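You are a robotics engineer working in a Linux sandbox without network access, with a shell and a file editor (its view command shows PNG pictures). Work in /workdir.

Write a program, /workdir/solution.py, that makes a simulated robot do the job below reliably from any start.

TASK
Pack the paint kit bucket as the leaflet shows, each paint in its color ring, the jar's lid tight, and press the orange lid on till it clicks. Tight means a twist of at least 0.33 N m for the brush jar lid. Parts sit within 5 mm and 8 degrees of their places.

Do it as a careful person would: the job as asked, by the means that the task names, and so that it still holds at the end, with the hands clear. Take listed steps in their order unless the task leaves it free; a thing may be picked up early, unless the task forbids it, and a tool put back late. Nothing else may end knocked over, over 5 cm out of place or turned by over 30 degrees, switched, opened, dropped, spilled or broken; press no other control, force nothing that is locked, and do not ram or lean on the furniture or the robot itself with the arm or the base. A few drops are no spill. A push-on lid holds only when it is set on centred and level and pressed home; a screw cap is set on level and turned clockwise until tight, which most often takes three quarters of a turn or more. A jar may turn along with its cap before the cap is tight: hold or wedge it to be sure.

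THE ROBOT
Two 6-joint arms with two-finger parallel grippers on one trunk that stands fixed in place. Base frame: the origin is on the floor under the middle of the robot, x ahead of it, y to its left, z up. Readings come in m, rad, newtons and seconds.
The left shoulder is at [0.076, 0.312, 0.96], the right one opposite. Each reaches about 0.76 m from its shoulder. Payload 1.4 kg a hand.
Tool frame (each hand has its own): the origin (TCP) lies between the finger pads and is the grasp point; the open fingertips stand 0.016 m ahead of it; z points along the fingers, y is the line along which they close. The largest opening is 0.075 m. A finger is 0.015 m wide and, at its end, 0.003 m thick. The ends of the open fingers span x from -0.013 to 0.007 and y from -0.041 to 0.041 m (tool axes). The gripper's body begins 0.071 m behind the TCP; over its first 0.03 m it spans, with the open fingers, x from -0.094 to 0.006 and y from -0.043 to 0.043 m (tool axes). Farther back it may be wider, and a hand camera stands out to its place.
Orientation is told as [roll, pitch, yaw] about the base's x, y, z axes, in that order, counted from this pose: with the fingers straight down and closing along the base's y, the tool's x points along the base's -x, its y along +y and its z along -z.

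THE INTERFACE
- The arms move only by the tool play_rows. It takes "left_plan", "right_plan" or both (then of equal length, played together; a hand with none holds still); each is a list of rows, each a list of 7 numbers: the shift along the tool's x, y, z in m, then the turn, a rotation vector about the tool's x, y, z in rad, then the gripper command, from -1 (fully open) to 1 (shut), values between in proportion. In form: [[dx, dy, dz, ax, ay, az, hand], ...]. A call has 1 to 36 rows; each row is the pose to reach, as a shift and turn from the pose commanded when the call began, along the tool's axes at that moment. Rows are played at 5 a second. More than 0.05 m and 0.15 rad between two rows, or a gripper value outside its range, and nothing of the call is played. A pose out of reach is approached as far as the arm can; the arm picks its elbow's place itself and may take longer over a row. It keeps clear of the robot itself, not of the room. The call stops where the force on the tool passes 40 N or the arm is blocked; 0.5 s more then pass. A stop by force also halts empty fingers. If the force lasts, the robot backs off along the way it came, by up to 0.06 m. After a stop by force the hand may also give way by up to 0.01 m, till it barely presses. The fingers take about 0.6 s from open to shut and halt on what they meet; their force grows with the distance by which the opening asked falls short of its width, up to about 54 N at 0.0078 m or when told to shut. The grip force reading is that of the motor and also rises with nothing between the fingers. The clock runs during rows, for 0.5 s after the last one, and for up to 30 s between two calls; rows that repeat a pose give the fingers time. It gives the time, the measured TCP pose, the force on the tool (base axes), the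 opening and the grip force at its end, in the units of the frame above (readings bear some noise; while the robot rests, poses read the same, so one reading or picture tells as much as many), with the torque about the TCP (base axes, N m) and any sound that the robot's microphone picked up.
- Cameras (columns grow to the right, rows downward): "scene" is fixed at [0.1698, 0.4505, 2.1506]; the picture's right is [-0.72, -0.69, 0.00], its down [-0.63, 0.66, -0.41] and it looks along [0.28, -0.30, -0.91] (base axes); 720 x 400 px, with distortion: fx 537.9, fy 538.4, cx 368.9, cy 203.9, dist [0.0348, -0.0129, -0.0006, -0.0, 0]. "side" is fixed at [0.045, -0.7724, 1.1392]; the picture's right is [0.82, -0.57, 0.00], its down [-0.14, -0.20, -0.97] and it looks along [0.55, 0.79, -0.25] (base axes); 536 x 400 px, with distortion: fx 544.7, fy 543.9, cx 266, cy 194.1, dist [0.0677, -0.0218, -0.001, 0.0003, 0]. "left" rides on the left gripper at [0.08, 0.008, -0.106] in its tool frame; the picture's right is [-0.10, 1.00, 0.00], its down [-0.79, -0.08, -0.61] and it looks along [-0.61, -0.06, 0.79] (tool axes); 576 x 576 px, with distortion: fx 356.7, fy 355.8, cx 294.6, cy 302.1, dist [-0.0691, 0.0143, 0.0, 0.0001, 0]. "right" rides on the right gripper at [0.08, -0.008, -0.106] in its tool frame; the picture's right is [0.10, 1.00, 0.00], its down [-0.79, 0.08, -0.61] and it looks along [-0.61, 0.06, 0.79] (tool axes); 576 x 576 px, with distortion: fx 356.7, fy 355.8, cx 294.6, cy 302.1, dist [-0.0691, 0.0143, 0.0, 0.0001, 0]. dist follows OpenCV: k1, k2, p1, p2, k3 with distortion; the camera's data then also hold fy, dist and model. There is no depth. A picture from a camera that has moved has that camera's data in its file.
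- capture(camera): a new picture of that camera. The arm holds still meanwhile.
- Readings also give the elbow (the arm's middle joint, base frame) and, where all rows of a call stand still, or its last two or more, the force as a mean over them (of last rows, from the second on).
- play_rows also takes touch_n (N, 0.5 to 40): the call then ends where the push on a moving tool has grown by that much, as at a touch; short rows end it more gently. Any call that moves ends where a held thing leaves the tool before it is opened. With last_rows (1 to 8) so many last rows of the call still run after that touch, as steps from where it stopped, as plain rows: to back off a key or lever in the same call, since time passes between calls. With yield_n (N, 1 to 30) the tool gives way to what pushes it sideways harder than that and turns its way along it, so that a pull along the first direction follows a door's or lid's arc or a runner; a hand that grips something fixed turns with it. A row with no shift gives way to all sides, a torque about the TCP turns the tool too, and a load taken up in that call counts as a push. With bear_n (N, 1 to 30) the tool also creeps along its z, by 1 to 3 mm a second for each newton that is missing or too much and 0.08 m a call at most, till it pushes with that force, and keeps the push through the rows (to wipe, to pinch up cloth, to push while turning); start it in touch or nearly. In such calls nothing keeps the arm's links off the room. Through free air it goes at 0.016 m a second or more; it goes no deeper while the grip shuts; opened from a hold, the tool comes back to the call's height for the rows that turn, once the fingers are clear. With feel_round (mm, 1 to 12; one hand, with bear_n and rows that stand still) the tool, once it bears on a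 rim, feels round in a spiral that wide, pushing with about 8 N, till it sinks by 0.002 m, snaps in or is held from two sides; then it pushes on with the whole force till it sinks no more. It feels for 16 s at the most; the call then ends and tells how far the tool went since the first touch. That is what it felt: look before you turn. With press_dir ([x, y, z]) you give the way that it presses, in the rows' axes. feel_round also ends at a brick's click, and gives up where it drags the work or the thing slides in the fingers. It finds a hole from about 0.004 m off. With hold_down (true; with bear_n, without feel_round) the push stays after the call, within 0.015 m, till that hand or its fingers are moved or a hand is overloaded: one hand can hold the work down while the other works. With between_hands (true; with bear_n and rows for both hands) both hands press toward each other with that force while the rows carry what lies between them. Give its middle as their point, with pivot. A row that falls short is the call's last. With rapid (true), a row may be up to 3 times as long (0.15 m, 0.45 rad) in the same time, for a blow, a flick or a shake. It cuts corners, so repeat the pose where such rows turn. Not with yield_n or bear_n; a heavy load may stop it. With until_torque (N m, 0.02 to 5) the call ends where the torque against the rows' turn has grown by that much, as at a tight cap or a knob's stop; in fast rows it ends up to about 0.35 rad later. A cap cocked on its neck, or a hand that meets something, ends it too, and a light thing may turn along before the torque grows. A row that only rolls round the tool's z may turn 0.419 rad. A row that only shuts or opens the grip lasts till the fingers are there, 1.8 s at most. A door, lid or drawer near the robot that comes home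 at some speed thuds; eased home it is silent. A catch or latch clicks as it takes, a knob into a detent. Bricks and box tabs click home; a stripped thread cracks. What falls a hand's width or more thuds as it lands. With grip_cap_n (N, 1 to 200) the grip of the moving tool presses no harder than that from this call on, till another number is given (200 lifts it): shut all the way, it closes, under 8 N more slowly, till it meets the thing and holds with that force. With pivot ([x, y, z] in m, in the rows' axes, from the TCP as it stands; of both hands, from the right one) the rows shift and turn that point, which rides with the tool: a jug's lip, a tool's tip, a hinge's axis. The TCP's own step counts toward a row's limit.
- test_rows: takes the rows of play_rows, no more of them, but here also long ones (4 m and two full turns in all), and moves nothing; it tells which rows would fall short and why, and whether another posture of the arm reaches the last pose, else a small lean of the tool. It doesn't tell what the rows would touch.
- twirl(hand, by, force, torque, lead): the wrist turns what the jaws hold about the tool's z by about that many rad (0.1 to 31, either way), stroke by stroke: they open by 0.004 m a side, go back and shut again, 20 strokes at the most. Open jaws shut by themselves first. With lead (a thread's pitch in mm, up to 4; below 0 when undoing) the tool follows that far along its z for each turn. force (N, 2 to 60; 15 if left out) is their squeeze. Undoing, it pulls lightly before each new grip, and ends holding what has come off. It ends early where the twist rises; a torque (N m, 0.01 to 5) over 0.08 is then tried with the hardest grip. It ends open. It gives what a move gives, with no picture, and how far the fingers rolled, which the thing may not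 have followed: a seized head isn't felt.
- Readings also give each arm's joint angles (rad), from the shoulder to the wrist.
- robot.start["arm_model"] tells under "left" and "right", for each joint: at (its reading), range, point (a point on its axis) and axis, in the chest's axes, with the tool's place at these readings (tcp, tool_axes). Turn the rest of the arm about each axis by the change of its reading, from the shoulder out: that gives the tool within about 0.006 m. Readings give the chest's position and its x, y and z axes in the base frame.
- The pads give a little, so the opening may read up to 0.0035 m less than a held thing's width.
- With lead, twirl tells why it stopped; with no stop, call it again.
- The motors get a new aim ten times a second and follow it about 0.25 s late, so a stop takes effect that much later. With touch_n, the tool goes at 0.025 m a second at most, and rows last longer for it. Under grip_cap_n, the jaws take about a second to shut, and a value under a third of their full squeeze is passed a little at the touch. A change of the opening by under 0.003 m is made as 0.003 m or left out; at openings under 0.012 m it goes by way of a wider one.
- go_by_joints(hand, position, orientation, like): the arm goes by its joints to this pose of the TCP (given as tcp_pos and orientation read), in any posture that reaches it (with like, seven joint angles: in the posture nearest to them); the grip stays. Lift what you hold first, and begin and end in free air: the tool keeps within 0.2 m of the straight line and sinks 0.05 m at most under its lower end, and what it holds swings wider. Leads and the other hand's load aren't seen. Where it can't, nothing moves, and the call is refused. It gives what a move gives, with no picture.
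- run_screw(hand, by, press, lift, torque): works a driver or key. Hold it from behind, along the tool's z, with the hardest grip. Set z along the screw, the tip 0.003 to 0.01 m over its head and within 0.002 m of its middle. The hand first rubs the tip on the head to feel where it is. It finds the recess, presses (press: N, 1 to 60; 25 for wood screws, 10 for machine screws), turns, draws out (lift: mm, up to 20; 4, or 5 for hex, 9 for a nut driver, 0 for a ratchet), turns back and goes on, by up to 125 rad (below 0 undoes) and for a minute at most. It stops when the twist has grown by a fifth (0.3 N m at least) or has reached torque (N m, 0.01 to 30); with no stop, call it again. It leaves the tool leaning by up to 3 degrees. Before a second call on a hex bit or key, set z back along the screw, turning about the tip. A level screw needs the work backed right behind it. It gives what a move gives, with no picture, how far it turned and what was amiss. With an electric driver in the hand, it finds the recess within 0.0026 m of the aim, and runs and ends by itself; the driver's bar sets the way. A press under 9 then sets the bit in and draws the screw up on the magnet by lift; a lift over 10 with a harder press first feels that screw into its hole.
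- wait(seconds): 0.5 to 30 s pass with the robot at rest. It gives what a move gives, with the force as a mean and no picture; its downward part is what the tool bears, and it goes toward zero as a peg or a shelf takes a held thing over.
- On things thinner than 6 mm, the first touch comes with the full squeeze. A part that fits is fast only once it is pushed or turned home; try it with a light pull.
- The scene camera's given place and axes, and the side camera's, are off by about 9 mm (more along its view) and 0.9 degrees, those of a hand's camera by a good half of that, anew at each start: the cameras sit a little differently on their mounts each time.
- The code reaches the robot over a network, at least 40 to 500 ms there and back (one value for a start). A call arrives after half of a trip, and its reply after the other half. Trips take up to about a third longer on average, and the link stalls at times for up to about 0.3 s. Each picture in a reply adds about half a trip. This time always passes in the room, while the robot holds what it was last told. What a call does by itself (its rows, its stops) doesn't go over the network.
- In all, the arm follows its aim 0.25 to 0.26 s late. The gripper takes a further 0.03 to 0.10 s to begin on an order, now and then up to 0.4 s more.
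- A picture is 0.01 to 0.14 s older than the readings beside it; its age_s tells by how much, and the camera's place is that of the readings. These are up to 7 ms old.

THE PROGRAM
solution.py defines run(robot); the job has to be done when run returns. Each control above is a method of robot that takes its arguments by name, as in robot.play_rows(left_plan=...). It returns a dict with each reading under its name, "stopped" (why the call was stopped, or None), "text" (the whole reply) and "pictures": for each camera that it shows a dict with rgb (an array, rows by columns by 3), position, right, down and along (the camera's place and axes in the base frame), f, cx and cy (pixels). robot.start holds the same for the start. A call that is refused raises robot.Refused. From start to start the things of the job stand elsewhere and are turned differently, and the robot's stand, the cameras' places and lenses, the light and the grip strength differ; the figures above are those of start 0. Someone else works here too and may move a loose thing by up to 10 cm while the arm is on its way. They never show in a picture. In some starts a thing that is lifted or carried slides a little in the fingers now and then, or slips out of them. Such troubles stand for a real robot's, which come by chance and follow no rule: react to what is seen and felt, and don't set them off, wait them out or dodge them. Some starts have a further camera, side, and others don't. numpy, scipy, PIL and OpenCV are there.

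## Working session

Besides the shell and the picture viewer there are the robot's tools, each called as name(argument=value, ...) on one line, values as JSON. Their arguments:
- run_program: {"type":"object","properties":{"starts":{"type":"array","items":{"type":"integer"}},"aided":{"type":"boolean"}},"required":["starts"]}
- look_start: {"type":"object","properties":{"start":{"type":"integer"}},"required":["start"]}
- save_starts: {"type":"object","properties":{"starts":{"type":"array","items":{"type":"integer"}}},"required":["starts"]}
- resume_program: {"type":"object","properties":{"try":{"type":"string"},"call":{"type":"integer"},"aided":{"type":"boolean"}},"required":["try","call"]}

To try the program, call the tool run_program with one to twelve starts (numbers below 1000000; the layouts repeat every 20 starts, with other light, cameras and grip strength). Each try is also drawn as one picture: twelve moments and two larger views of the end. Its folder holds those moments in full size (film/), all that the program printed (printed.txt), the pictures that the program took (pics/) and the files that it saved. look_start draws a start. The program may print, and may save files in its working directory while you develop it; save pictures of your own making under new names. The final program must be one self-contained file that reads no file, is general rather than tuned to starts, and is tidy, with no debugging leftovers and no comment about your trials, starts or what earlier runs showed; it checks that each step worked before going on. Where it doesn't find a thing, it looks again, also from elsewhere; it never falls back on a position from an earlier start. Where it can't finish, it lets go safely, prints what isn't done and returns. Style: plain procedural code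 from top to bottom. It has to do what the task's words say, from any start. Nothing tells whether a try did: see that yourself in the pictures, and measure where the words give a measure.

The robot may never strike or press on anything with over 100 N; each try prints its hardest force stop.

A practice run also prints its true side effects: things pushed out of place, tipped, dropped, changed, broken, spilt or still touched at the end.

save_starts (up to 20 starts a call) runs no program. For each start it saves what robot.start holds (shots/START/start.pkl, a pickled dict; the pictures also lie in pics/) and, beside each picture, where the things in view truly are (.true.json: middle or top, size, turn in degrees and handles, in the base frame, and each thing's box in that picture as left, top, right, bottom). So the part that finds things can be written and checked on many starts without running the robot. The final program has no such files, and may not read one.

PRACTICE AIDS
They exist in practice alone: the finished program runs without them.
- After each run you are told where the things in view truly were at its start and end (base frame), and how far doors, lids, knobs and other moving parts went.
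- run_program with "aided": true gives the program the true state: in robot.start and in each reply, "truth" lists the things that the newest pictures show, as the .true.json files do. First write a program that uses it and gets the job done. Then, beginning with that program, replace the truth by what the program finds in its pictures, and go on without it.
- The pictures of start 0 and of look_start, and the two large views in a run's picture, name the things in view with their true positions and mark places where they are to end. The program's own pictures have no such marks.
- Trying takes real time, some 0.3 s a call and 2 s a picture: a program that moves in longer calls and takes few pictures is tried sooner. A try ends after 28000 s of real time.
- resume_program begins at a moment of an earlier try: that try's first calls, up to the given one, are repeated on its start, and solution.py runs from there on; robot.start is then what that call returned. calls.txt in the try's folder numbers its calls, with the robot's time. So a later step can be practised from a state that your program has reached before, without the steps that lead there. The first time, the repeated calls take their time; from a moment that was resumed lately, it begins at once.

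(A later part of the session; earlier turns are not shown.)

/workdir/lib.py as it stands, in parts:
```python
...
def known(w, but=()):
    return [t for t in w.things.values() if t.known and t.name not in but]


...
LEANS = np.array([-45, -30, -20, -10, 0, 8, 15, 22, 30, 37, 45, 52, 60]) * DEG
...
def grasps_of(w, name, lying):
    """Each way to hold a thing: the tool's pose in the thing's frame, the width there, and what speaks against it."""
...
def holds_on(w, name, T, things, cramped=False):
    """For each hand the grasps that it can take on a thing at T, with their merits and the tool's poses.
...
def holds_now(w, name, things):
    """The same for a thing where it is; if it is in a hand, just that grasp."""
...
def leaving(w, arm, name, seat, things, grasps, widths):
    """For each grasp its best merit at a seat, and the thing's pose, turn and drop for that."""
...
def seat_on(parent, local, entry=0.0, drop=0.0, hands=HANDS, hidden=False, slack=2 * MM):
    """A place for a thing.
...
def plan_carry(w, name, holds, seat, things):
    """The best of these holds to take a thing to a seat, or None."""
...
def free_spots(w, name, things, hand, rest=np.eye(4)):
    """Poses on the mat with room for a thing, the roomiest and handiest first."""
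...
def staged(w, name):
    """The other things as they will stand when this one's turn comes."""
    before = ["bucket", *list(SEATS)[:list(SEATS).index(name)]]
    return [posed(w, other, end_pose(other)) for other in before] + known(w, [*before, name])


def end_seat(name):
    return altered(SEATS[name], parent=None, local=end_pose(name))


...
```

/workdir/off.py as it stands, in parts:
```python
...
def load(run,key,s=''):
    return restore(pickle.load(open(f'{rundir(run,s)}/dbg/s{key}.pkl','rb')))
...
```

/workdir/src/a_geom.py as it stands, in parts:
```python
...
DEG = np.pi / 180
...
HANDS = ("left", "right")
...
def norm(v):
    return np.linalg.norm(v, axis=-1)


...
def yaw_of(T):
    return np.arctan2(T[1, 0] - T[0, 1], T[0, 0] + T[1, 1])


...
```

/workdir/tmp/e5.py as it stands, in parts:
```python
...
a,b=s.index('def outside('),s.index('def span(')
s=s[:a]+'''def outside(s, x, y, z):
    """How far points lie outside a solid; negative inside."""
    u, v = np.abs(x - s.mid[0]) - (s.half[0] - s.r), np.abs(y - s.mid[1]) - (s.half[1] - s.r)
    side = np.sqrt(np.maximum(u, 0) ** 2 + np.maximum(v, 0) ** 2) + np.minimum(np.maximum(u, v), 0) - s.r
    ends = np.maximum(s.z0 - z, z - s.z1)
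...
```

```bash
cd /workdir; head -30 runs/056_start57/calls.txt; grep -v "play_rows$\|capture$" runs/056_start57/calls.txt | head -20; cat m.py; cat build.py; cat src/z_dev.py; cat off.py
```

```text
1 4.3 s play_rows
2 4.7 s capture
3 31.5 s play_rows
4 31.8 s capture
5 35.2 s play_rows
6 35.6 s capture
7 40.1 s play_rows
8 43.2 s play_rows
9 43.5 s capture
10 47.2 s play_rows
11 47.5 s capture
12 81.2 s play_rows
13 81.6 s capture
14 85.1 s play_rows
15 87.2 s play_rows
16 87.5 s capture
17 90.7 s play_rows
18 93.4 s play_rows
19 95.9 s play_rows
20 97.2 s play_rows
21 98.9 s play_rows
22 102.1 s play_rows
23 107.0 s play_rows
24 110.2 s play_rows
25 110.5 s capture
26 114.2 s play_rows
27 117.0 s play_rows
28 118.7 s play_rows
29 119.1 s capture
30 122.1 s play_rows
import sys,glob,cv2,numpy as np
# usage: m.py run n1 n2 ... [crop=x0,y0,x1,y1] [k=scale] [raw]
run=glob.glob(f'/workdir/runs/{int(sys.argv[1]):03d}_*'+''.join(a[2:] for a in sys.argv if a.startswith('s=')))[0]; crop=None;k=None;ims=[];cols=3
for a in sys.argv[2:]:
    if a.startswith('crop='): crop=[int(v) for v in a[5:].split(',')]
    if a.startswith('k='): k=float(a[2:])
    if a.startswith('c='): cols=int(a[2:])
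for a in sys.argv[2:]:
    if a.isdigit():
        if 'raw' in sys.argv:
            import pickle; sys.path.insert(0,'/workdir'); im=cv2.imdecode(pickle.load(open(f'{run}/dbg/p{int(a):03d}.pkl','rb'))['picture']['rgb'],1)[...,::-1].copy()
        else: im=cv2.imread(f'{run}/dbg/p{int(a):03d}.jpg')
        if crop: im=im[crop[1]:crop[3],crop[0]:crop[2]]
        elif im.shape[0]==576: im=im[:500]
        im=cv2.resize(im,None,fx=k or .8,fy=k or .8,interpolation=cv2.INTER_AREA if (k or .8)<1 else cv2.INTER_CUBIC); cv2.putText(im,a,(4,16),0,.5,(0,255,255),1); ims.append(im)
h=max(i.shape[0] for i in ims); w=max(i.shape[1] for i in ims); ims=[np.pad(i,((0,h-i.shape[0]),(0,w-i.shape[1]),(0,0))) for i in ims]
cols=min(cols,len(ims)); ims+=[ims[0]*0]*(-len(ims)%cols)
cv2.imwrite('/workdir/tmp/a.png',np.vstack([np.hstack(ims[i:i+cols]) for i in range(0,len(ims),cols)]))
import sys,glob
parts=[open(f).read().rstrip('\n') for f in sorted(glob.glob('/workdir/src/[a-y]_*.py'))]
open('/workdir/lib.py','w').write('\n\n\n'.join(parts)+'\n')
if len(sys.argv)>1 and sys.argv[1]=='final': open('/workdir/solution.py','w').write('\n\n\n'.join(parts)+'\n')
elif len(sys.argv)>1:
    parts.append(open('/workdir/src/z_dev.py').read())
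    for a in sys.argv[1:]:
        if a.endswith('.py'): parts.append(open(a).read())
        elif '=' in a: parts.append(a)
    open('/workdir/solution.py','w').write('\n\n\n'.join(parts)+'\n')
import pickle, time, os, sys, traceback, copy
np.set_printoptions(precision=1, suppress=True, linewidth=200)
import ctypes
    for f in ("scipy_openblas_set_num_threads64_", "scipy_openblas_set_num_threads", "openblas_set_num_threads"):
        getattr(ctypes.CDLL(l), f, lambda n: 0)(1)
cv2.setNumThreads(1)
RESUME = None; STOP = 99; LIMIT = 4200; VERB = 1; AFTER = None
D = Record(calls=0, pics=0, truth=None, t0=time.time(), clock=0)
TRUE = {"caddy": "paint caddy", "varnish": "varnish bottle", "jar": "brush jar", "tray": "brush tray", "cap": "brush jar lid", "lid": "paint kit lid", "brush": "short foam brush", "dauber": "sponge dauber"}
def tilt_of(T): return np.arccos(np.clip(T[2, 2], -1, 1))
class Spy:
    def __init__(s, r): s.r = r; s.start = r.start; s.Refused = r.Refused
    def __getattr__(s, k):
        def f(**a):
            if time.time() - D.t0 > LIMIT and not getattr(D, "over", 0): D.over = 1; raise TimeoutError("dev limit")
            D.calls += 1; r = getattr(s.r, k)(**a); D.clock = r.get("time_s", D.clock); D.last = r
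            if r.get("truth") and k == "capture": D.truth = r["truth"]
            extra = [l for l in r["text"].split("\n") if any(x in l.lower() for x in ("sound", "heard", "reach", "stopped", "short"))]
            if r["stopped"] or extra or VERB > 2: say("  !", k, {x: y for x, y in a.items() if "plan" not in x and x != "press_dir"}, (" | ".join(extra) or str(r["stopped"]))[:170])
            return r
        return f
def say(*a, loud=False):
    os.makedirs("dbg", exist_ok=True); print(f"[{D.calls}]", *a, file=open("dbg/log.txt", "a"))
    if loud: print(f"[{D.calls} {D.clock:.0f}s]", *a, flush=True)
def snapshot(w):
    return dict(x=w.x, P=w.P, level=w.level, arms=w.arms, cameras=w.cameras, calls=D.calls, pics=D.pics, extra={k: v for k, v in vars(w).items() if k not in ("robot", "x", "P", "level", "arms", "cameras", "things", "reply")},
                things={n: {k: v for k, v in vars(t).items() if k not in ("shape", "skin", "G", "low", "high")} for n, t in w.things.items()})
def restore(s, robot=None):
    w = Record(robot=robot, x=s["x"].copy(), P=s["P"].copy(), level=s["level"], arms=copy.deepcopy(s["arms"]), cameras=s["cameras"], things={}, reply=None, **{"clicks": 0, "tight": False, **s["extra"]})
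    for n, shape in kit_shapes().items():
        skin = skin_of(shape); w.things[n] = Record(shape=shape, skin=skin, low=skin.min(0), high=skin.max(0), **{"doubted": False, **s["things"][n]})
    for a in w.arms.values(): a.watches = getattr(a, "watches", False); a.limits[2, 0] = LEAST_BEND
    for n in SOFT: squash(w.things[n])
    refresh(w, w.x); D.calls, D.pics = s["calls"], s["pics"]
    return w
def overlay(w, pic, k=1.0):
    T = known(w); E = visible_edges(pic, pic.C, T, T); uv = project(pic, pic.C, E.P)
    im = cv2.resize(np.clip(pic.image * (0.7 + 0.3 * pic.clear[..., None]) * 1.2, 0, 255).astype("u1"), None, fx=k, fy=k, interpolation=cv2.INTER_CUBIC)
    if len(uv):
        off, sure = find_edges(pic, uv, E.n, E.step, 2)
        for u, o, s in zip(uv, off, sure): cv2.circle(im, tuple(int(round(v)) for v in (u + .5) * k - .5), 1, (0, 255, 0) if s > .3 and abs(o) < 1.2 else (255, 0, 255), -1)
    return im
def true_of(w, name):
    if not D.truth or name in ("mat", "bucket"): return None
    t = w.things[name]; c = apply(inv(node_of(w, "base", w.x)[0]) @ t.T, (t.low + t.high) / 2)
    L = [e for e in (D.truth["things"] if isinstance(D.truth, dict) else D.truth) if e["name"] == TRUE.get(name.split()[0], "travel paint")]
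    if not L: return None
    e = min(L, key=lambda e: norm(e["centre"] - c)); return (c - e["centre"]) * 1e3, e
_take_picture, _look, _put, _travel, _home_in = take_picture, look, put, travel, home_in
def take_picture(w, camera):
    p = w.robot.capture(camera=camera)["pictures"][camera]; D.pics += 1
    os.makedirs("dbg", exist_ok=True); s = snapshot(w); s["P"] = s["P"].astype("f4"); s["truth"] = D.truth; s["camera"] = camera
    s["picture"] = {**p, "rgb": cv2.imencode(".png", p["rgb"])[1]}
    pickle.dump(s, open(f"dbg/p{D.pics:03d}.pkl", "wb"))
    return prepare(w, camera, p)
def look(w, camera):
    pic = _look(w, camera); S = pic.support; arm = w.arms.get(camera)
    cv2.imwrite(f"dbg/p{D.pics:03d}.jpg", overlay(w, pic)[..., ::-1], [1, 85])
    o = f"  look {D.pics} {camera[0]} all {np.average([v[0] for v in S.values()], weights=[v[1] for v in S.values()]) if S else 0:.2f}"
    o += " low:" + ",".join(f"{n}{v[0]:.1f}/{v[1]}" for n, v in S.items() if v[0] < 0.4 and v[1] > 15 and n != "mat")
    n = getattr(D, "focus", None)
    if n:
        o += f" | {n} {S.get(n, (0, 0))[0]:.2f}/{S.get(n, (0, 0))[1]}"; a = true_of(w, n); par = getattr(D, "parent", None); b = true_of(w, par) if par and w.things[n].parent else None
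        if a: o += f" err {a[0] - b[0]} rel" if b else f" err {a[0]}"; o += f" tilt {tilt_of(w.things[n].T) / DEG:.1f}/{a[1]['tilt']}"
    if VERB: say(o)
    return pic
def home_in(w, arm, T, *a, **k):
    m0 = miss_of(arm, T, a[0] if a else np.zeros(3)); c = D.calls; m = _home_in(w, arm, T, *a, **k)
    if VERB > 1: say("  home", m0 * 1e3, "->", m * 1e3, D.calls - c)
    return m
_play = play
def play(w, arm, aims, **o):
    a0, q0, T0 = arm.aim.copy(), arm.q.copy(), arm.T; r = _play(w, arm, aims, **o); os.makedirs("dbg", exist_ok=True)
    pickle.dump(dict(call=D.calls, hand=arm.name, a0=a0, q0=q0, T0=T0, aims=np.array(aims), q=arm.q, aim=arm.aim, side=arm.side, T=arm.T, holds=arm.holds, o=o,
                     reply={k: v for k, v in w.reply.items() if k not in ("pictures", "truth")}), open("dbg/trace.pkl", "ab"))
    return r
_set_fingers = set_fingers
def set_fingers(w, arm, opening, *a):
    _set_fingers(w, arm, opening, *a)
    if opening == 0: say(f"  shut {arm.opening * 1e3:.1f}")
def wrap_fn(name, before=None, show=lambda r: r):
    f = globals()[name]
    def g(w, *a, **k):
        if before: before(w, *a, **k)
        r = f(w, *a, **k); say(name, "->", show(r)); return r
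    globals()[name] = g
_lower = lower
def lower(w, arm, seat):
    m0 = miss_of(arm, poised_at(w, arm, seat), tip_point(w, arm)); m0 = (m0 - m0[2] * dip_of(w, arm) * [1, 1, 0, 1, 1, 1])[:3]; f0 = w.reply[arm.name + "_ft_force"][2]; r = _lower(w, arm, seat)
    say("  lower", r, "from", -m0 * 1e3, "to", -short_of(w, arm, seat)[:3] * 1e3, f"q2 {arm.q[2]:.2f} drop {seat.drop * 1e3:.0f} Fz {f0}->{w.reply[arm.name + '_ft_force'][2]}"); return r
def _b_take(w, name, plan):
    D.focus = name; g = plan.tool
    say(f"take {name} at {w.things[name].T[:3, 3] * 1e3} {plan.arm.name} merit {plan.merit:.1f} lean {np.arccos(min(1, -g[2, 2])) / DEG:.0f} bearing {yaw_of(plan.tool @ DOWN) / DEG:.0f}")
def _b_set(w, arm, seat, *a):
    D.parent = seat.parent; say(f"set {arm.holds} w {arm.opening * 1e3:.1f} on {seat.parent} {seat_pose(w, seat)[:3, 3] * 1e3}")
wrap_fn("take", _b_take); wrap_fn("set_down", _b_set); wrap_fn("hunt", lambda w, n: say("hunt", n)); wrap_fn("locate")
for _n in ("screw_on", "regrip", "twist_tight", "tighten", "draw_near"): wrap_fn(_n)
wrap_fn("press_home")
def note_if(name):
    f = globals()[name]
    def g(w, pic, n, *a):
        T = w.things[n].T; r = f(w, pic, n, *a)
        if r: say(f"NOTE {name} {n} by {(w.things[n].T - T)[:3, 3] * 1e3}")
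        return r
    globals()[name] = g
note_if("slid"); note_if("perched"); note_if("found_anew")
_caught = caught
def caught(w, pic, arm):
    r = _caught(w, pic, arm)
    if r: say("NOTE caught")
    return r
_touches = touches
def touches(w, name, *a):
    T = w.things[name].T; _touches(w, name, *a); d = (w.things[name].T - T)[2, 3] * 1e3
    if abs(d) > 3: say(f"NOTE touch {name} {d:.0f}")
_twist_of = twist_of
def twist_of(w, arm, axis):
    r = _twist_of(w, arm, axis); say(f"  twist {r:.2f} left {_twist_of(w, w.arms['left'], axis):.2f} F", np.array(w.reply["right_ft_force"]), np.array(w.reply["left_ft_force"]), f"yaw {yaw_of(inv(MEETING) @ arm.T @ DOWN) / DEG:.0f}"); return r
_check_grips = check_grips
def check_grips(w):
    for a in w.arms.values():
        if a.holds and not still_held(a): say(f"NOTE LOST {a.holds} at {w.things[a.holds].T[:3, 3] * 1e3}")
    _check_grips(w)
def steps(w):
    return [(clear_for_bucket, name) for name in small_things(w)] + [(pack, name) for name in ("bucket", *SEATS)]
def run(robot):
    spy = Spy(robot)
    if RESUME:
        w = restore(pickle.load(open(f"/workdir/runs/{RESUME[0]}/dbg/s{RESUME[1]}.pkl", "rb")), spy); first = RESUME[-1]
    else:
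        w = new_world(spy); survey(w); first = 0
        say("survey", " ".join(f"{t.name}{t.T[:2, 3] * 1e3}" for t in known(w)), f"cpu {time.time() - D.t0:.0f}")
    os.makedirs("dbg", exist_ok=True)
    try:
        for i, (action, name) in enumerate(steps(w)):
            if i < first: continue
            pickle.dump(snapshot(w), open(f"dbg/s{i}.pkl", "wb")); D.focus = None
            if i >= STOP: say("STOP", i); break
            say(f"== STEP {i} {action.__name__[:4]} {name} real {time.time() - D.t0:.0f}"); surely(w, action, name)
        if AFTER: AFTER(w)
    except Exception:
        say(traceback.format_exc()[-700:]); print(traceback.format_exc()[-120:]); pickle.dump(snapshot(w), open("dbg/send.pkl", "wb"))
    if STOP == 99 and not getattr(D, "over", 0): withdraw(w)
    say("END real", round(time.time() - D.t0), loud=True)
import sys,glob,subprocess,os
parts=[open(f).read() for f in sorted(glob.glob('/workdir/src/[a-y]_*.py'))]+[open('/workdir/src/z_dev.py').read()]
open('/workdir/devlib.py','w').write('\n\n'.join(parts)); sys.path.insert(0,'/workdir')
from devlib import *
import devlib
def rundir(run,s=''): return sorted(glob.glob(f'/workdir/runs/{run:03d}_start{s}*'))[0]
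def load(run,key,s=''):
    return restore(pickle.load(open(f'{rundir(run,s)}/dbg/s{key}.pkl','rb')))
def loadpic(run,n,s=''):
    S=pickle.load(open(f'{rundir(run,s)}/dbg/p{n:03d}.pkl','rb')); S['P']=S['P'].astype(float); w=restore(S); D.truth=S['truth']
    p=dict(S['picture']); p['rgb']=cv2.imdecode(p['rgb'],1); return w,prepare(w,S['camera'],p)
def save(ims,cols=3):
    h=max(i.shape[0] for i in ims); w=max(i.shape[1] for i in ims); ims=[np.pad(i,((0,h-i.shape[0]),(0,w-i.shape[1]),(0,0))) for i in ims]
    cols=min(cols,len(ims)); ims+=[ims[0]*0]*(-len(ims)%cols)
    cv2.imwrite('/workdir/tmp/a.png',np.vstack([np.hstack(ims[i:i+cols]) for i in range(0,len(ims),cols)])[...,::-1])
```

View /workdir/runs/056_start66/film.png

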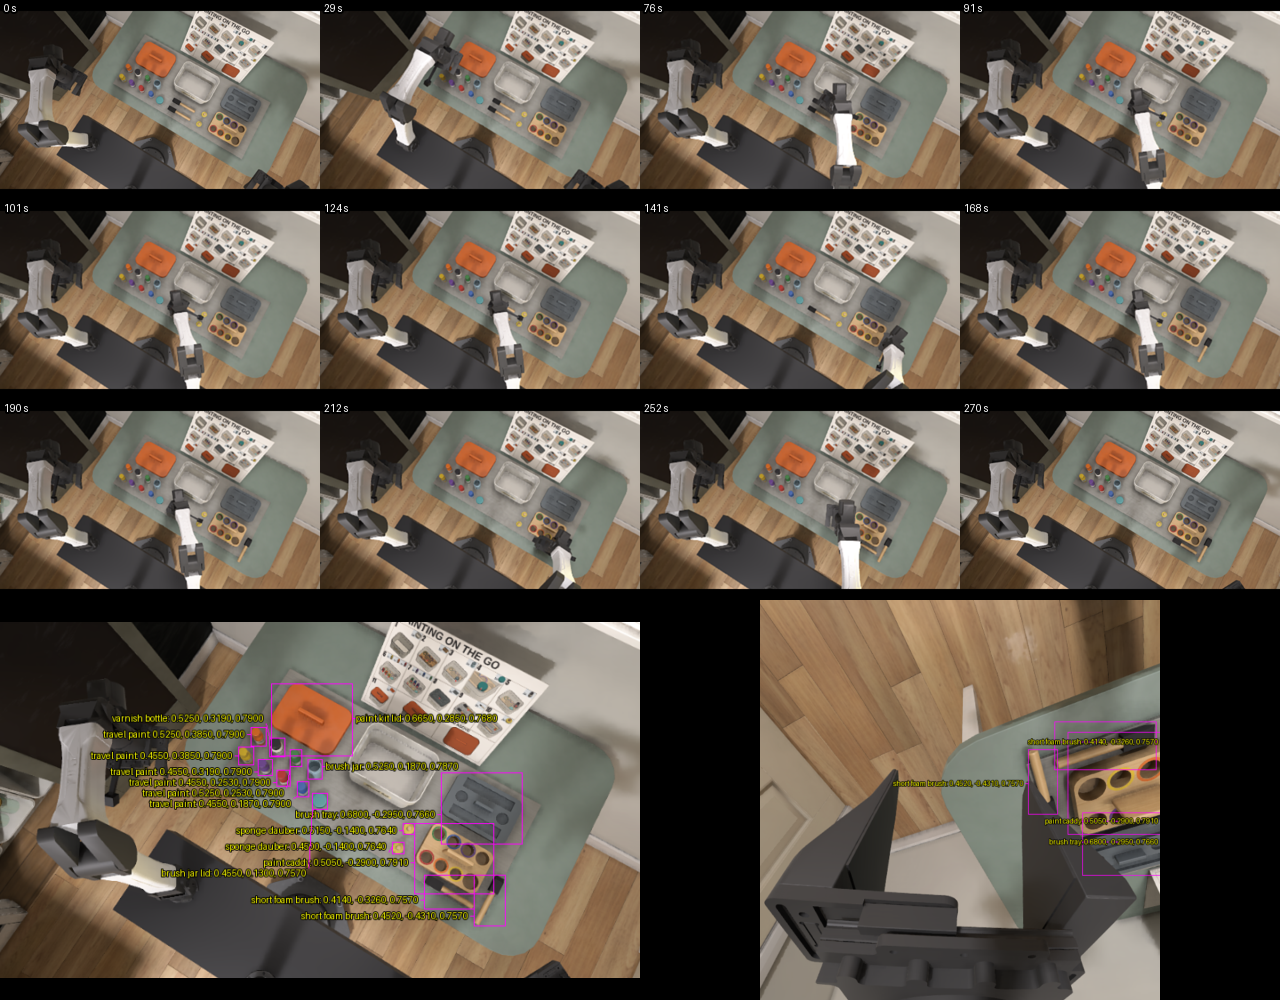

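```bash
cd /workdir; cp solution.py final_056.py; python build.py dev STOP=5 VERB=1; ls runs/056_start67/pics | grep png | wc -l; ls runs/056_start67/pics | grep png | sed -n '200,290p' | tr '\n' ' '
```

```text
203
854_left.png 856_right.png 859_left.png 869_left.png 
```

run_program(starts=[66], aided=true)

```text
start 66: the program ran to its end; ended at 239 s after 88 calls; force stops 0; side effects: none; picture: runs/057_start66/film.png
truly, at the start (base frame, m): paint caddy middle [0.505, -0.29, 0.791], turned -90.0 degrees; travel paint middle [0.455, 0.253, 0.79], turned -16.0 degrees; travel paint middle [0.525, 0.385, 0.79], turned 95.0 degrees; travel paint middle [0.455, 0.385, 0.79], turned -90.0 degrees; travel paint middle [0.525, 0.253, 0.79], turned 169.0 degrees; travel paint middle [0.455, 0.187, 0.79], turned 21.0 degrees; travel paint middle [0.455, 0.319, 0.79], turned -53.0 degrees; varnish bottle middle [0.525, 0.319, 0.79], turned -10.0 degrees; brush jar middle [0.525, 0.187, 0.787], turned -90.0 degrees; brush tray middle [0.68, -0.295, 0.766], turned -90.0 degrees; short foam brush middle [0.445, -0.01, 0.757], turned -90.0 degrees; sponge dauber middle [0.45, -0.14, 0.764], turned -90.0 degrees; short foam brush middle [0.5, -0.01, 0.757], turned -90.0 degrees; sponge dauber middle [0.515, -0.14, 0.764], turned -90.0 degrees; brush jar lid middle [0.455, 0.13, 0.757], turned -90.0 degrees; paint kit lid middle [0.665, 0.285, 0.768], turned -90.0 degrees
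truly, at the end (base frame, m): paint caddy middle [0.505, -0.29, 0.791], turned -90.0 degrees; travel paint middle [0.455, 0.253, 0.79], turned -16.0 degrees; travel paint middle [0.525, 0.385, 0.79], turned 95.0 degrees; travel paint middle [0.455, 0.385, 0.79], turned -90.0 degrees; travel paint middle [0.525, 0.253, 0.79], turned 169.0 degrees; travel paint middle [0.455, 0.187, 0.79], turned 21.0 degrees; travel paint middle [0.455, 0.319, 0.79], turned -53.0 degrees; varnish bottle middle [0.525, 0.319, 0.79], turned -10.0 degrees; brush jar middle [0.525, 0.187, 0.787], turned -90.0 degrees; brush tray middle [0.68, -0.295, 0.766], turned -90.0 degrees; short foam brush middle [0.413, -0.323, 0.757], turned -90.0 degrees; sponge dauber middle [0.45, -0.14, 0.764], turned -90.0 degrees; short foam brush middle [0.455, -0.432, 0.757], turned -179.0 degrees; sponge dauber middle [0.515, -0.14, 0.764], turned -90.0 degrees; brush jar lid middle [0.455, 0.13, 0.757], turned -90.0 degrees; paint kit lid middle [0.665, 0.285, 0.768], turned -90.0 degrees
trying again, as no way was found to bring the cap to its place
trying again, as no way was found to bring the cap to its place
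rror(f"no way was found to bring the {name} to its place")
RuntimeError: no way was found to bring the cap to its place

[88 237s] END real 273
```

```bash
cd /workdir; cat > tmp/x.py <<'E'
from off import *
w=load(57,2,'66')
name='cap'
for t in known(w): print(t.name, t.T[:3,3]*1e3, round(yaw_of(t.T)/DEG))
print('level',w.level, {h:a.points[0] for h,a in w.arms.items()})
now=known(w,[name]); then=staged(w,name); seat=end_seat(name)
holds=holds_now(w,name,now); print([(h.arm.name,h.merit.max(),len(h.merit)) for h in holds])
for hand in HANDS:
    S=free_spots(w,name,now+then,hand)
    print(hand,len(S))
    for spot in S[:14]:
        first=plan_carry(w,name,holds,seat_on(None,spot),now)
        H=holds_on(w,name,spot,then)
        on=plan_carry(w,name,H,seat,then)
        print(spot[:2,3]*1e3, first and (first.arm.name,round(first.merit,1)), [(h.arm.name,round(h.merit.max(),1),len(h.merit)) for h in H], on and (on.arm.name,round(on.merit,1)))
E
./r tmp/x.py; grep -n "set cap\|take cap" runs/05[0-5]*/dbg/log.txt | head -60
```

```text
mat [598.9  -5.8   0. ] 0
lid [676.5 284.8  -0.3] 0
caddy [ 511.6 -291.9   -0.1] 0
tray [ 687.2 -297.5    0. ] 0
bucket [636.9  -7.    0.4] -1
cap [463.6 131.5   0. ] 5
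brush 1 [ 461.2 -434.1   -0. ] -89
brush 2 [ 419.4 -324.9    0. ] -1
dauber 1 [ 522.6 -140.9   -0. ] -2
dauber 2 [ 451.6 -145.6    0. ] 3
green [533.2 247.8   0. ] 2
blue [463.3 190.9   0.1] -4
purple [459.4 315.9   0. ] -4
red [463.4 256.9   0. ] 0
orange [530.8 381.8   0. ] -2
yellow [460.4 381.7   0. ] 4
varnish [530.1 314.9   0. ] 2
jar [534.3 188.2  -0.2] 2
level 0.75 {'left': array([0.1, 0.3, 0.9]), 'right': array([ 0.1, -0.3,  0.9])}
[('left', np.float64(2.3), 10), ('right', np.float64(2.3), 3)]
left 12
[426.6 142.7] ('left', np.float64(5.7)) [('left', np.float64(2.1), 5), ('right', np.float64(2.1), 2)] None
[480.6 130.4] ('left', np.float64(5.7)) [] None
[427.1 226.7] ('left', np.float64(4.8)) [('left', np.float64(2.3), 2)] None
[428.1 418.7] ('left', np.float64(5.7)) [('left', np.float64(2.3), 10)] None
[534.5 118.1] ('left', np.float64(4.9)) [('left', np.float64(2.2), 2)] None
[427.4 286.7] ('left', np.float64(4.5)) [('left', np.float64(2.1), 1)] None
[494.1 418.3] ('left', np.float64(5.6)) [('left', np.float64(2.3), 6)] None
[572.1 417.9] ('left', np.float64(5.1)) [('left', np.float64(1.6), 4)] None
[582.6 141.9] None [('left', np.float64(2.3), 4)] None
[487.7 346.4] None [] None
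[493.4 286.3] None [] None
[559.7 346. ] None [] None
right 4
[ 425.  -181.3] ('right', np.float64(4.7)) [('right', np.float64(2.3), 3)] None
[ 593.1 -158.2] ('right', np.float64(2.8)) [('right', np.float64(2.3), 6)] None
[426.5 118.7] ('left', np.float64(5.7)) [] None
[ 591.7 -422.2] ('right', np.float64(5.2)) [('right', np.float64(2.3), 6)] None
runs/050_start33/dbg/log.txt:36:[59] take cap at [452.6 132.6  -0. ] right merit 5.0 lean 30 bearing 77
runs/050_start33/dbg/log.txt:41:[73] set cap w 44.0 on None [ 415.2 -394.4    0. ]
runs/050_start33/dbg/log.txt:132:[233] take cap at [ 417.2 -395.8    0. ] right merit 4.3 lean 0 bearing -90
runs/050_start33/dbg/log.txt:137:[243] set cap w 43.6 on jar [425.1 -99.2  74.3]
runs/050_start34/dbg/log.txt:36:[65] take cap at [454.3 134.5   0.1] right merit 5.1 lean 30 bearing 68
runs/050_start34/dbg/log.txt:41:[76] set cap w 43.8 on None [ 417.5 -394.     0. ]
runs/050_start34/dbg/log.txt:124:[228] take cap at [ 417.8 -394.2    0. ] right merit 4.3 lean 10 bearing 90
runs/050_start34/dbg/log.txt:129:[238] set cap w 43.8 on jar [ 423.6 -101.1   74.1]
runs/050_start35/dbg/log.txt:44:[79] take cap at [458.9 134.1  -0. ] right merit 5.0 lean 30 bearing 76
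runs/050_start35/dbg/log.txt:50:[91] set cap w 43.9 on None [ 421.3 -394.7    0. ]
runs/050_start35/dbg/log.txt:132:[241] take cap at [ 424.2 -395.2    0. ] right merit 4.3 lean 0 bearing 90
runs/050_start35/dbg/log.txt:137:[252] set cap w 43.7 on jar [427.6 -98.8  74.4]
runs/050_start36/dbg/log.txt:37:[65] take cap at [444.6 132.3   0. ] right merit 5.5 lean 30 bearing 71
runs/050_start36/dbg/log.txt:44:[78] set cap w 43.9 on None [ 572.5 -421.2    0. ]
runs/050_start36/dbg/log.txt:130:[237] take cap at [ 571.1 -422.7    0. ] right merit 3.5 lean 10 bearing -120
runs/050_start36/dbg/log.txt:137:[250] set cap w 43.6 on jar [ 438.4 -101.4   74.4]
runs/050_start37/dbg/log.txt:36:[67] take cap at [454.9 121.8   0. ] right merit 5.5 lean 30 bearing 80
runs/050_start37/dbg/log.txt:41:[78] set cap w 44.0 on None [ 576.6 -433.4    0. ]
runs/050_start37/dbg/log.txt:123:[221] take cap at [ 575.4 -433.5    0. ] right merit 3.3 lean 10 bearing -120
runs/050_start37/dbg/log.txt:129:[236] set cap w 43.7 on jar [ 434.6 -100.7   74. ]
runs/050_start38/dbg/log.txt:38:[67] take cap at [455.3 134.    0.1] right merit 5.2 lean 30 bearing 76
runs/050_start38/dbg/log.txt:43:[76] set cap w 44.0 on None [ 507.5 -420.9    0. ]
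runs/050_start38/dbg/log.txt:125:[225] take cap at [ 507.3 -422.4    0. ] right merit 4.3 lean 0 bearing -0
runs/050_start38/dbg/log.txt:130:[235] set cap w 44.0 on jar [421.8 -99.8  74.1]
runs/050_start39/dbg/log.txt:39:[69] take cap at [457.3 140.    0.1] right merit 5.2 lean 37 bearing 61
runs/050_start39/dbg/log.txt:44:[81] set cap w 43.7 on None [ 522.5 -411.9    0. ]
runs/050_start39/dbg/log.txt:128:[236] take cap at [ 521.4 -410.6    0.1] right merit 4.3 lean 0 bearing 45
runs/050_start39/dbg/log.txt:134:[249] set cap w 43.5 on jar [424.5 -99.6  74. ]
runs/050_start40/dbg/log.txt:38:[73] take cap at [456.  132.7  -0. ] right merit 5.5 lean 30 bearing 74
runs/050_start40/dbg/log.txt:43:[84] set cap w 43.9 on None [ 576.6 -424.5    0. ]
runs/050_start40/dbg/log.txt:126:[229] take cap at [ 577.7 -423.7    0. ] right merit 4.7 lean 10 bearing -120
runs/050_start40/dbg/log.txt:132:[242] set cap w 43.9 on jar [419.1 -96.3  74.1]
runs/050_start41/dbg/log.txt:36:[64] take cap at [455.7 123.8   0.1] right merit 5.5 lean 30 bearing 72
runs/050_start41/dbg/log.txt:41:[74] set cap w 44.1 on None [ 573.  -433.3    0. ]
runs/050_start41/dbg/log.txt:123:[217] take cap at [ 574.  -432.9    0. ] right merit 4.0 lean 10 bearing -120
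runs/050_start41/dbg/log.txt:128:[228] set cap w 44.1 on jar [ 429.4 -103.1   73.6]
runs/050_start42/dbg/log.txt:37:[65] take cap at [459.6 136.9   0. ] right merit 5.2 lean 30 bearing 73
runs/050_start42/dbg/log.txt:42:[75] set cap w 43.7 on None [ 589.6 -419.     0. ]
runs/050_start42/dbg/log.txt:131:[232] take cap at [ 589.5 -417.8    0. ] right merit 3.5 lean 10 bearing 105
runs/050_start42/dbg/log.txt:136:[244] set cap w 43.7 on jar [416.5 -90.2  74.5]
runs/050_start43/dbg/log.txt:38:[70] take cap at [453.  133.9   0.1] right merit 5.5 lean 30 bearing 75
runs/050_start43/dbg/log.txt:43:[82] set cap w 43.9 on None [ 581.  -421.2    0. ]
runs/050_start43/dbg/log.txt:126:[232] take cap at [ 582.3 -420.1    0. ] right merit 4.1 lean 10 bearing -120
runs/050_start43/dbg/log.txt:133:[252] set cap w 43.9 on jar [423.4 -98.8  74.1]
runs/050_start44/dbg/log.txt:36:[67] take cap at [460.9 135.4   0. ] right merit 5.3 lean 30 bearing 75
runs/050_start44/dbg/log.txt:41:[79] set cap w 43.9 on None [ 586.9 -418.6    0. ]
runs/050_start44/dbg/log.txt:123:[222] take cap at [ 586.8 -417.4    0. ] right merit 4.0 lean 10 bearing -120
runs/050_start44/dbg/log.txt:128:[234] set cap w 43.9 on jar [424.4 -98.6  74.5]
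runs/052_start45/dbg/log.txt:41:[71] take cap at [463.1 132.9   0.1] right merit 5.3 lean 30 bearing 74
runs/052_start45/dbg/log.txt:47:[82] set cap w 44.1 on None [ 591.6 -422.3    0. ]
runs/052_start45/dbg/log.txt:142:[238] take cap at [ 594.2 -419.8    0. ] right merit 5.5 lean 22 bearing 15
runs/052_start45/dbg/log.txt:148:[249] set cap w 43.7 on None [ 476.6 -312.4    0. ]
runs/052_start45/dbg/log.txt:154:[261] take cap at [ 478.2 -312.2    0. ] right merit 4.0 lean 0 bearing -0
runs/052_start45/dbg/log.txt:159:[268] set cap w 43.7 on jar [435.7 -93.9  73.6]
runs/052_start46/dbg/log.txt:101:[128] take cap at [459.7 137.1   0.1] right merit 3.4 lean 30 bearing 60
runs/052_start46/dbg/log.txt:107:[139] set cap w 43.6 on None [ 576.7 -354.5    0. ]
runs/052_start46/dbg/log.txt:232:[324] take cap at [ 575.5 -355.8    0.1] right merit 4.0 lean 0 bearing -120
runs/052_start46/dbg/log.txt:237:[336] set cap w 43.6 on jar [420.3 -99.7  74.1]
runs/052_start47/dbg/log.txt:36:[56] take cap at [463.5 132.6   0. ] right merit 5.2 lean 37 bearing 60
runs/052_start47/dbg/log.txt:48:[75] take cap at [457.7 129.5   0.1] right merit 5.4 lean 30 bearing 76
```

```bash
cd /workdir; ls runs/056_start67/pics | grep png | sort -n | tail -70 | tr '\n' ' '; ls runs/056_start67/film
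```

```text
599_left.png 602_left.png 607_left.png 611_left.png 615_left.png 623_left.png 625_left.png 630_left.png 632_left.png 636_left.png 640_left.png 644_right.png 649_right.png 655_right.png 656_left.png 659_right.png 660_left.png 664_right.png 665_left.png 670_right.png 674_right.png 678_right.png 679_left.png 683_right.png 684_left.png 688_right.png 689_left.png 693_right.png 694_left.png 701_right.png 707_right.png 712_right.png 716_right.png 724_right.png 728_right.png 733_right.png 735_right.png 739_right.png 743_right.png 747_right.png 752_right.png 756_right.png 759_right.png 761_right.png 765_right.png 770_left.png 774_left.png 779_left.png 784_left.png 786_left.png 788_left.png 792_left.png 795_right.png 798_right.png 805_right.png 809_right.png 812_right.png 817_right.png 820_left.png 829_left.png 833_left.png 836_left.png 846_left.png 847_right.png 851_left.png 852_right.png 854_left.png 856_right.png 859_left.png 869_left.png 00_0s.png
01_86s.png
02_144s.png
03_205s.png
04_316s.png
05_443s.png
06_685s.png
07_943s.png
08_1168s.png
09_1367s.png
10_1686s.png
11_1908s.png
```

```bash
cd /workdir; cat > tmp/x.py <<'E'
from off import *
np.set_printoptions(precision=3)
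for run,st in ((57,'66'),(52,'45'),(50,'36'),(50,'33'),(52,'47')):
    w=load(run,2,st); name='cap'
    now=known(w,[name]); then=staged(w,name); seat=end_seat(name); arm=w.arms['right']
    G,W,A=grasps_of(w,name,False)
    print(st,'level',w.level,arm.points[0], seat.local[:3,3])
    print(' leans',LEANS/DEG)
    print(' there',leaving(w,arm,name,seat,then,G,W)[0])
    for spot in free_spots(w,name,now+then,'right')[:6]:
        H=[h for h in holds_on(w,name,spot,then) if h.arm.name=='right']
        print(' ',spot[:2,3]*1e3,[np.round(np.arccos(-h.grasps[:,2,2])/DEG) for h in H], [[int(np.argmin([norm(g-x) for x in G])) for g in h.grasps] for h in H])
E
./r tmp/x.py; cat src/i_lids.py
```

```text
66 level 0.75 [ 0.06  -0.3    0.919] [ 0.419 -0.098  0.074]
 leans [-45. -30. -20. -10.   0.   8.  15.  22.  30.  37.  45.  52.  60.]
 there [-0.002 -0.003 -0.003 -0.001  1.277 -0.001 -0.001 -0.001 -0.001 -0.001 -0.002 -0.001 -0.001]
  [ 424.966 -181.326] [array([30., 37., 45.])] [[1, 1, 1]]
  [ 593.089 -158.2  ] [array([30., 20., 22., 30., 37., 45.])] [[1, 3, 1, 1, 1, 1]]
  [426.525 118.67 ] [] []
  [ 591.717 -422.196] [array([30., 20., 22., 30., 37., 45.])] [[1, 3, 1, 1, 1, 1]]
45 level 0.75 [ 0.06  -0.3    0.919] [ 0.419 -0.098  0.074]
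 leans [-45. -30. -20. -10.   0.   8.  15.  22.  30.  37.  45.  52.  60.]
 there [-0.002 -0.003 -0.001  1.167  1.277 -0.001 -0.001 -0.001 -0.001 -0.001 -0.002 -0.001 -0.001]
  [ 424.354 -169.813] [array([30., 10.,  0.,  8., 15., 45.])] [[1, 1, 1, 3, 1, 1]]
  [ 592.39  -158.331] [array([30., 20., 10., 22., 30., 37., 45.])] [[1, 3, 1, 1, 1, 1, 1]]
  [425.241 118.185] [] []
  [ 591.577 -422.33 ] [array([30., 20., 10., 22., 30., 37., 45.])] [[1, 3, 1, 1, 1, 1, 1]]
36 level 0.75 [ 0.06  -0.3    0.919] [ 0.419 -0.098  0.074]
 leans [-45. -30. -20. -10.   0.   8.  15.  22.  30.  37.  45.  52.  60.]
 there [-0.002 -0.003 -0.001  1.218  1.277 -0.001 -0.001 -0.001 -0.001 -0.001 -0.002 -0.001 -0.001]
  [ 573.757 -157.177] [array([30., 20., 15., 22., 30., 37., 45.])] [[1, 3, 1, 1, 1, 1, 1]]
  [ 404.588 -396.354] [array([30., 20., 10.,  0.,  8., 15., 22., 30., 37., 45.])] [[1, 3, 1, 1, 3, 1, 1, 1, 1, 1]]
  [407.105 119.64 ] [array([30., 20.])] [[1, 3]]
  [ 572.469 -421.173] [array([30., 20., 10., 15., 22., 30., 37., 45.])] [[1, 3, 1, 1, 1, 1, 1, 1]]
33 level 0.75 [ 0.06  -0.3    0.919] [ 0.419 -0.098  0.074]
 leans [-45. -30. -20. -10.   0.   8.  15.  22.  30.  37.  45.  52.  60.]
 there [-0.002 -0.003 -0.001  0.847  1.277 -0.001 -0.001 -0.001 -0.001 -0.001 -0.002 -0.001 -0.001]
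  [ 415.215 -394.423] [array([30., 20., 10.,  0.,  8., 15., 22., 30., 37., 45.])] [[1, 3, 1, 1, 3, 1, 1, 1, 1, 1]]
  [ 583.466 -154.599] [array([30., 20., 10., 22., 30., 37., 45.])] [[1, 3, 1, 1, 1, 1, 1]]
  [415.755 121.577] [array([30.])] [[1]]
  [ 583.189 -418.599] [array([30., 20., 10., 22., 30., 37., 45.])] [[1, 3, 1, 1, 1, 1, 1]]
47 level 0.75 [ 0.06  -0.3    0.919] [ 0.419 -0.098  0.074]
 leans [-45. -30. -20. -10.   0.   8.  15.  22.  30.  37.  45.  52.  60.]
 there [-0.002 -0.003 -0.001  1.007  1.277 -0.001 -0.001 -0.001 -0.001 -0.001 -0.002 -0.001 -0.001]
  [ 427.359 -178.729] [array([30., 20.,  0.,  8., 37., 45.])] [[1, 3, 1, 3, 1, 1]]
  [ 595.313 -154.406] [array([30., 20., 22., 30., 37., 45.])] [[1, 3, 1, 1, 1, 1]]
  [426.782 121.271] [] []
  [ 595.82  -418.405] [array([30., 20., 10., 22., 30., 37., 45.])] [[1, 3, 1, 1, 1, 1, 1]]
# ---------------------------------------------------------------- the jar's lid

TIGHT = 0.6
STROKE = 24 * DEG
CROWN, SCREWED = 0.0135 * Z, 0.0645 * Z
MEETING = frame((0.44, -0.01, 0.235)) @ spin(Z, 45 * DEG) @ spin(-Y, 35 * DEG)


def swing(w, arm, T, axis, start, end, push=0.0, pace=0.6):
    """Takes the tool through the pose T, turned about the z axis of a frame from one angle to another."""
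    poses = axis @ spin(Z, between(start, end, 1 + int(abs(end - start) / 0.15))) @ inv(axis) @ T
    return travel(w, arm, [arm.q, *reach(w, arm, poses, arm.q)[0]], pace, push=push)


def stroke_start(w, arm):
    """The tool's pose on the jar's lid from which it has room for one stroke between the bucket's walls."""
    top, bearing = apply(w.things["cap"].T, CROWN), yaw_of(w.things["bucket"].T) + 60 * DEG
    starts, ends = (pointing(top, b, np.arange(-11, -2) * DEG) @ frame(-PAD) for b in (bearing, bearing - STROKE))
    return starts[np.minimum(reach(w, arm, ends)[1], 0.18).argmax()]


def screw_on(w):
    """Starts the lid on its thread in short strokes, pressing so that the jar stays. Returns whether the fingers hold it."""
    arm, cap = w.arms["right"], w.things["cap"]
    plan = Record(arm=arm, tool=stroke_start(w, arm), width=0.045, opening=0.051)
    if not approach(w, "cap", plan) or not clasp(w, plan):
        return False
    for _ in range(3):
        tool, axis = stroke_start(w, arm), frame(cap.T[:3, 3])
        swing(w, arm, tool, axis, 0, -STROKE, push=13)
        ease(w, arm)
        set_fingers(w, arm, plan.opening)
        swing(w, arm, tool, axis, -STROKE, -4 * DEG)
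        loosen(w, w.things["bucket"].slot, 1.5 * MM * ON_MAT)
        look(w, arm.name)
        home_in(w, arm, stroke_start(w, arm), PAD, 1.5 * MM)
        if not clasp(w, plan):
            return False
    return True


def twist_of(w, arm, axis):
    """The torque with which the hand turns clockwise about the z axis of a frame, as the motors tell it."""
    return np.array(w.reply[arm.name + "_torque"]) @ axis[:3, 2]


def hand_over(w, giver, taker):
    giver.holds, taker.holds = None, giver.holds
    put(w, taker.holds, taker.name, w.things[taker.holds].T, IN_HAND)


def regrip(w, right, left, start):
    """Lets go of the lid while the left hand holds the jar, and grips it again at the start of a stroke."""
    jar, grasp = w.things["jar"], inv(start.jar) @ start.tool
    grasp = frame(CROWN + SCREWED - apply(grasp, PAD)) @ grasp
    ease(w, right)
    turned = yaw_of(inv(start.jar) @ jar.T)
    put(w, "jar", "right", jar.T @ spin(Z, -turned), IN_HAND)
    hand_over(w, right, left)
    set_fingers(w, right, 0.06)
    swing(w, right, jar.T @ grasp, jar.T, turned, 0)
    for doubt in (4, 6, 8, 8):
        loosen(w, jar.slot, np.array([1, 1, 1, 5, 5, 5]) * doubt * MM)
        look(w, "right")
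        home_in(w, right, jar.T @ grasp, PAD, 2.5 * MM)
        set_fingers(w, right, 0)
        if still_held(right):
            hand_over(w, left, right)
            return
        set_fingers(w, right, 0.06)
    raise RuntimeError("the jar's lid could not be gripped again")


def twist_tight(w, right, left):
    """Turns the lid, stroke by stroke, while the left hand holds the jar. Returns whether the torque was reached."""
    jar = w.things["jar"]
    start = Record(jar=jar.T, tool=right.T)
    swing(w, right, right.T, jar.T, 0, -5 * DEG, pace=0.3)
    free = twist_of(w, right, jar.T)
    set_fingers(w, left, 0)
    left.width, left.shut = 0.042, 0.04
    for _ in range(7):
        torque, angle = 0, 0
        while angle < 80 and still_held(left) and still_held(right):
            step = 8 if torque < 0.2 else 3
            swing(w, right, right.T, jar.T, 0, -step * DEG, pace=0.3)
            torque, angle = twist_of(w, right, jar.T) - free, angle + step
            if torque > TIGHT:
                print(f"the jar's lid is tight: {torque:.2f} N m")
                return True
        if not still_held(left):
            break
        regrip(w, right, left, start)
    return False


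def tighten(w):
    """Lifts the jar by its lid to the other hand, which holds it for the twisting. Returns whether the lid is tight."""
    right, left, jar = w.arms["right"], w.arms["left"], w.things["jar"]
    put(w, "cap", "jar", jar.T @ frame(SCREWED), 0.3 * ON_MAT)
    put(w, "jar", "right", jar.T, IN_HAND)
    right.holds, grasp = "jar", inv(jar.T) @ right.T
    if not lifted(w, right, right.T, between(0, 0.15, 6)):
        return False
    turned = spin(Z, 15 * DEG + yaw_of(grasp @ DOWN))
    if not travel(w, right, reach(w, right, MEETING @ inv(turned) @ grasp, right.q)[0], 0.6):
        return False
    hold = turned @ pointing([0, 0, 0.024], -110 * DEG, 100 * DEG) @ frame(-PAD)
    left.grip = -1.0
    tight = False
    if go_over(w, left, jar.T @ hold @ frame(-0.08 * Z)) and shows(look(w, "left"), ["jar"]):
        hold = jar.T @ hold
        home_in(w, left, hold @ frame(-0.06 * Z), within=2 * MM)
        travel(w, left, reach(w, left, hold @ frame(np.outer([-0.03, 0], Z)), left.q)[0], 0.5)
        tight = twist_tight(w, right, left)
        ease(w, right)
        set_fingers(w, left, 0.075)
        travel(w, left, reach(w, left, hold @ frame(np.outer([-0.03, -0.09], Z)), left.q)[0], 0.7)
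        loosen(w, jar.slot, IN_HAND * MM)
    else:
        put(w, "cap", "right", w.things["cap"].T, IN_HAND)
        put(w, "jar", "caddy", seat_pose(w, SEATS["jar"]), IN_HAND)
        right.holds = "cap"
    park(w, left)
    return tight


def close_jar(w):
    for _ in range(5):
        carry(w, "jar", seat_for)
        if w.tight:
            return
        carry(w, "cap", seat_for)
        w.tight = w.things["jar"].parent == "caddy" and screw_on(w) and tighten(w)
    raise RuntimeError("the jar's lid is not tight")


# ---------------------------------------------------------------- the bucket's lid

def draw_near(w):
    """Hooks two open fingers behind the lid's handle and draws it over the mat toward the robot."""
    lid = w.things["lid"]
    arm = w.arms["left" if lid.T[1, 3] > 0 else "right"]
    leans = np.arange(25, 65, 3) * DEG
    hooks = np.array([pointing([0.014 + 0.02 * np.tan(a), 0, 0.022], 0, a) @ frame([-7 * MM, 0, -14 * MM]) for a in leans])
    fine = np.min([reach(w, arm, raised(lid.T @ hooks, dz))[1] for dz in (0, 0.05)], 0) > 0.08
    hook = hooks[fine.argmax()]
    make_way(w, arm)
    arm.grip = 1 - 0.06 / 0.0375
    if not go_over(w, arm, raised(lid.T @ hook, 0.05)) or not still_there(w, arm, "lid"):
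        return
    home_in(w, arm, raised(lid.T @ hook, 0.035), within=2 * MM)
    lifted(w, arm, lid.T @ hook, [0.015, 0])
    home_in(w, arm, lid.T @ hook, within=1.5 * MM)
    goal = frame([0.485, np.sign(lid.T[1, 3]) * 0.28, 0])
    way = nudged(lid.T, between(np.zeros(6), gap(lid.T, goal @ frame(-0.008 * X)), 10))
    travel(w, arm, reach(w, arm, way @ hook, arm.q)[0], 0.3)
    lifted(w, arm, frame(0.006 * X) @ arm.T, [0, 0.025, 0.05])
    put(w, "lid", None, goal, 8 * ON_MAT * [1, 1, 1, 1, 1, 0.4])
    observe(w, arm)


def press_home(w, arm):
    """Sets the held lid on the bucket and presses harder and harder. Returns whether it clicked."""
    clicks = w.clicks
    if bring_in(w, arm, SEATS["lid"]):
        for push in (8, 14, 20, 25, 30, 35):
            if w.clicks == clicks:
                travel(w, arm, [arm.q], push=push)
        ease(w, arm)
    return w.clicks > clicks


def close_bucket(w):
    for _ in range(7):
        settle_doubts(w)
        things = known(w, ["lid"])
        plan = plan_carry(w, "lid", holds_now(w, "lid", things), SEATS["lid"], things)
        if plan and (plan.arm.holds or take(w, "lid", plan)) and press_home(w, plan.arm):
            let_go(w, plan.arm, SEATS["lid"])
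            return
        if not plan and w.things["lid"].parent is None:
            draw_near(w)
    raise RuntimeError("the bucket's lid did not click")
```

```bash
cd /workdir; python - <<'E'
import cv2,numpy as np
d='runs/056_start67/pics/'
ims=[cv2.imread(d+n+'.png')[:480] for n in ('630_left','636_left','640_left','656_left')]
cv2.imwrite('tmp/b.png',np.vstack([np.hstack(ims[:2]),np.hstack(ims[2:])]))
E
```

```text
(no output)
```

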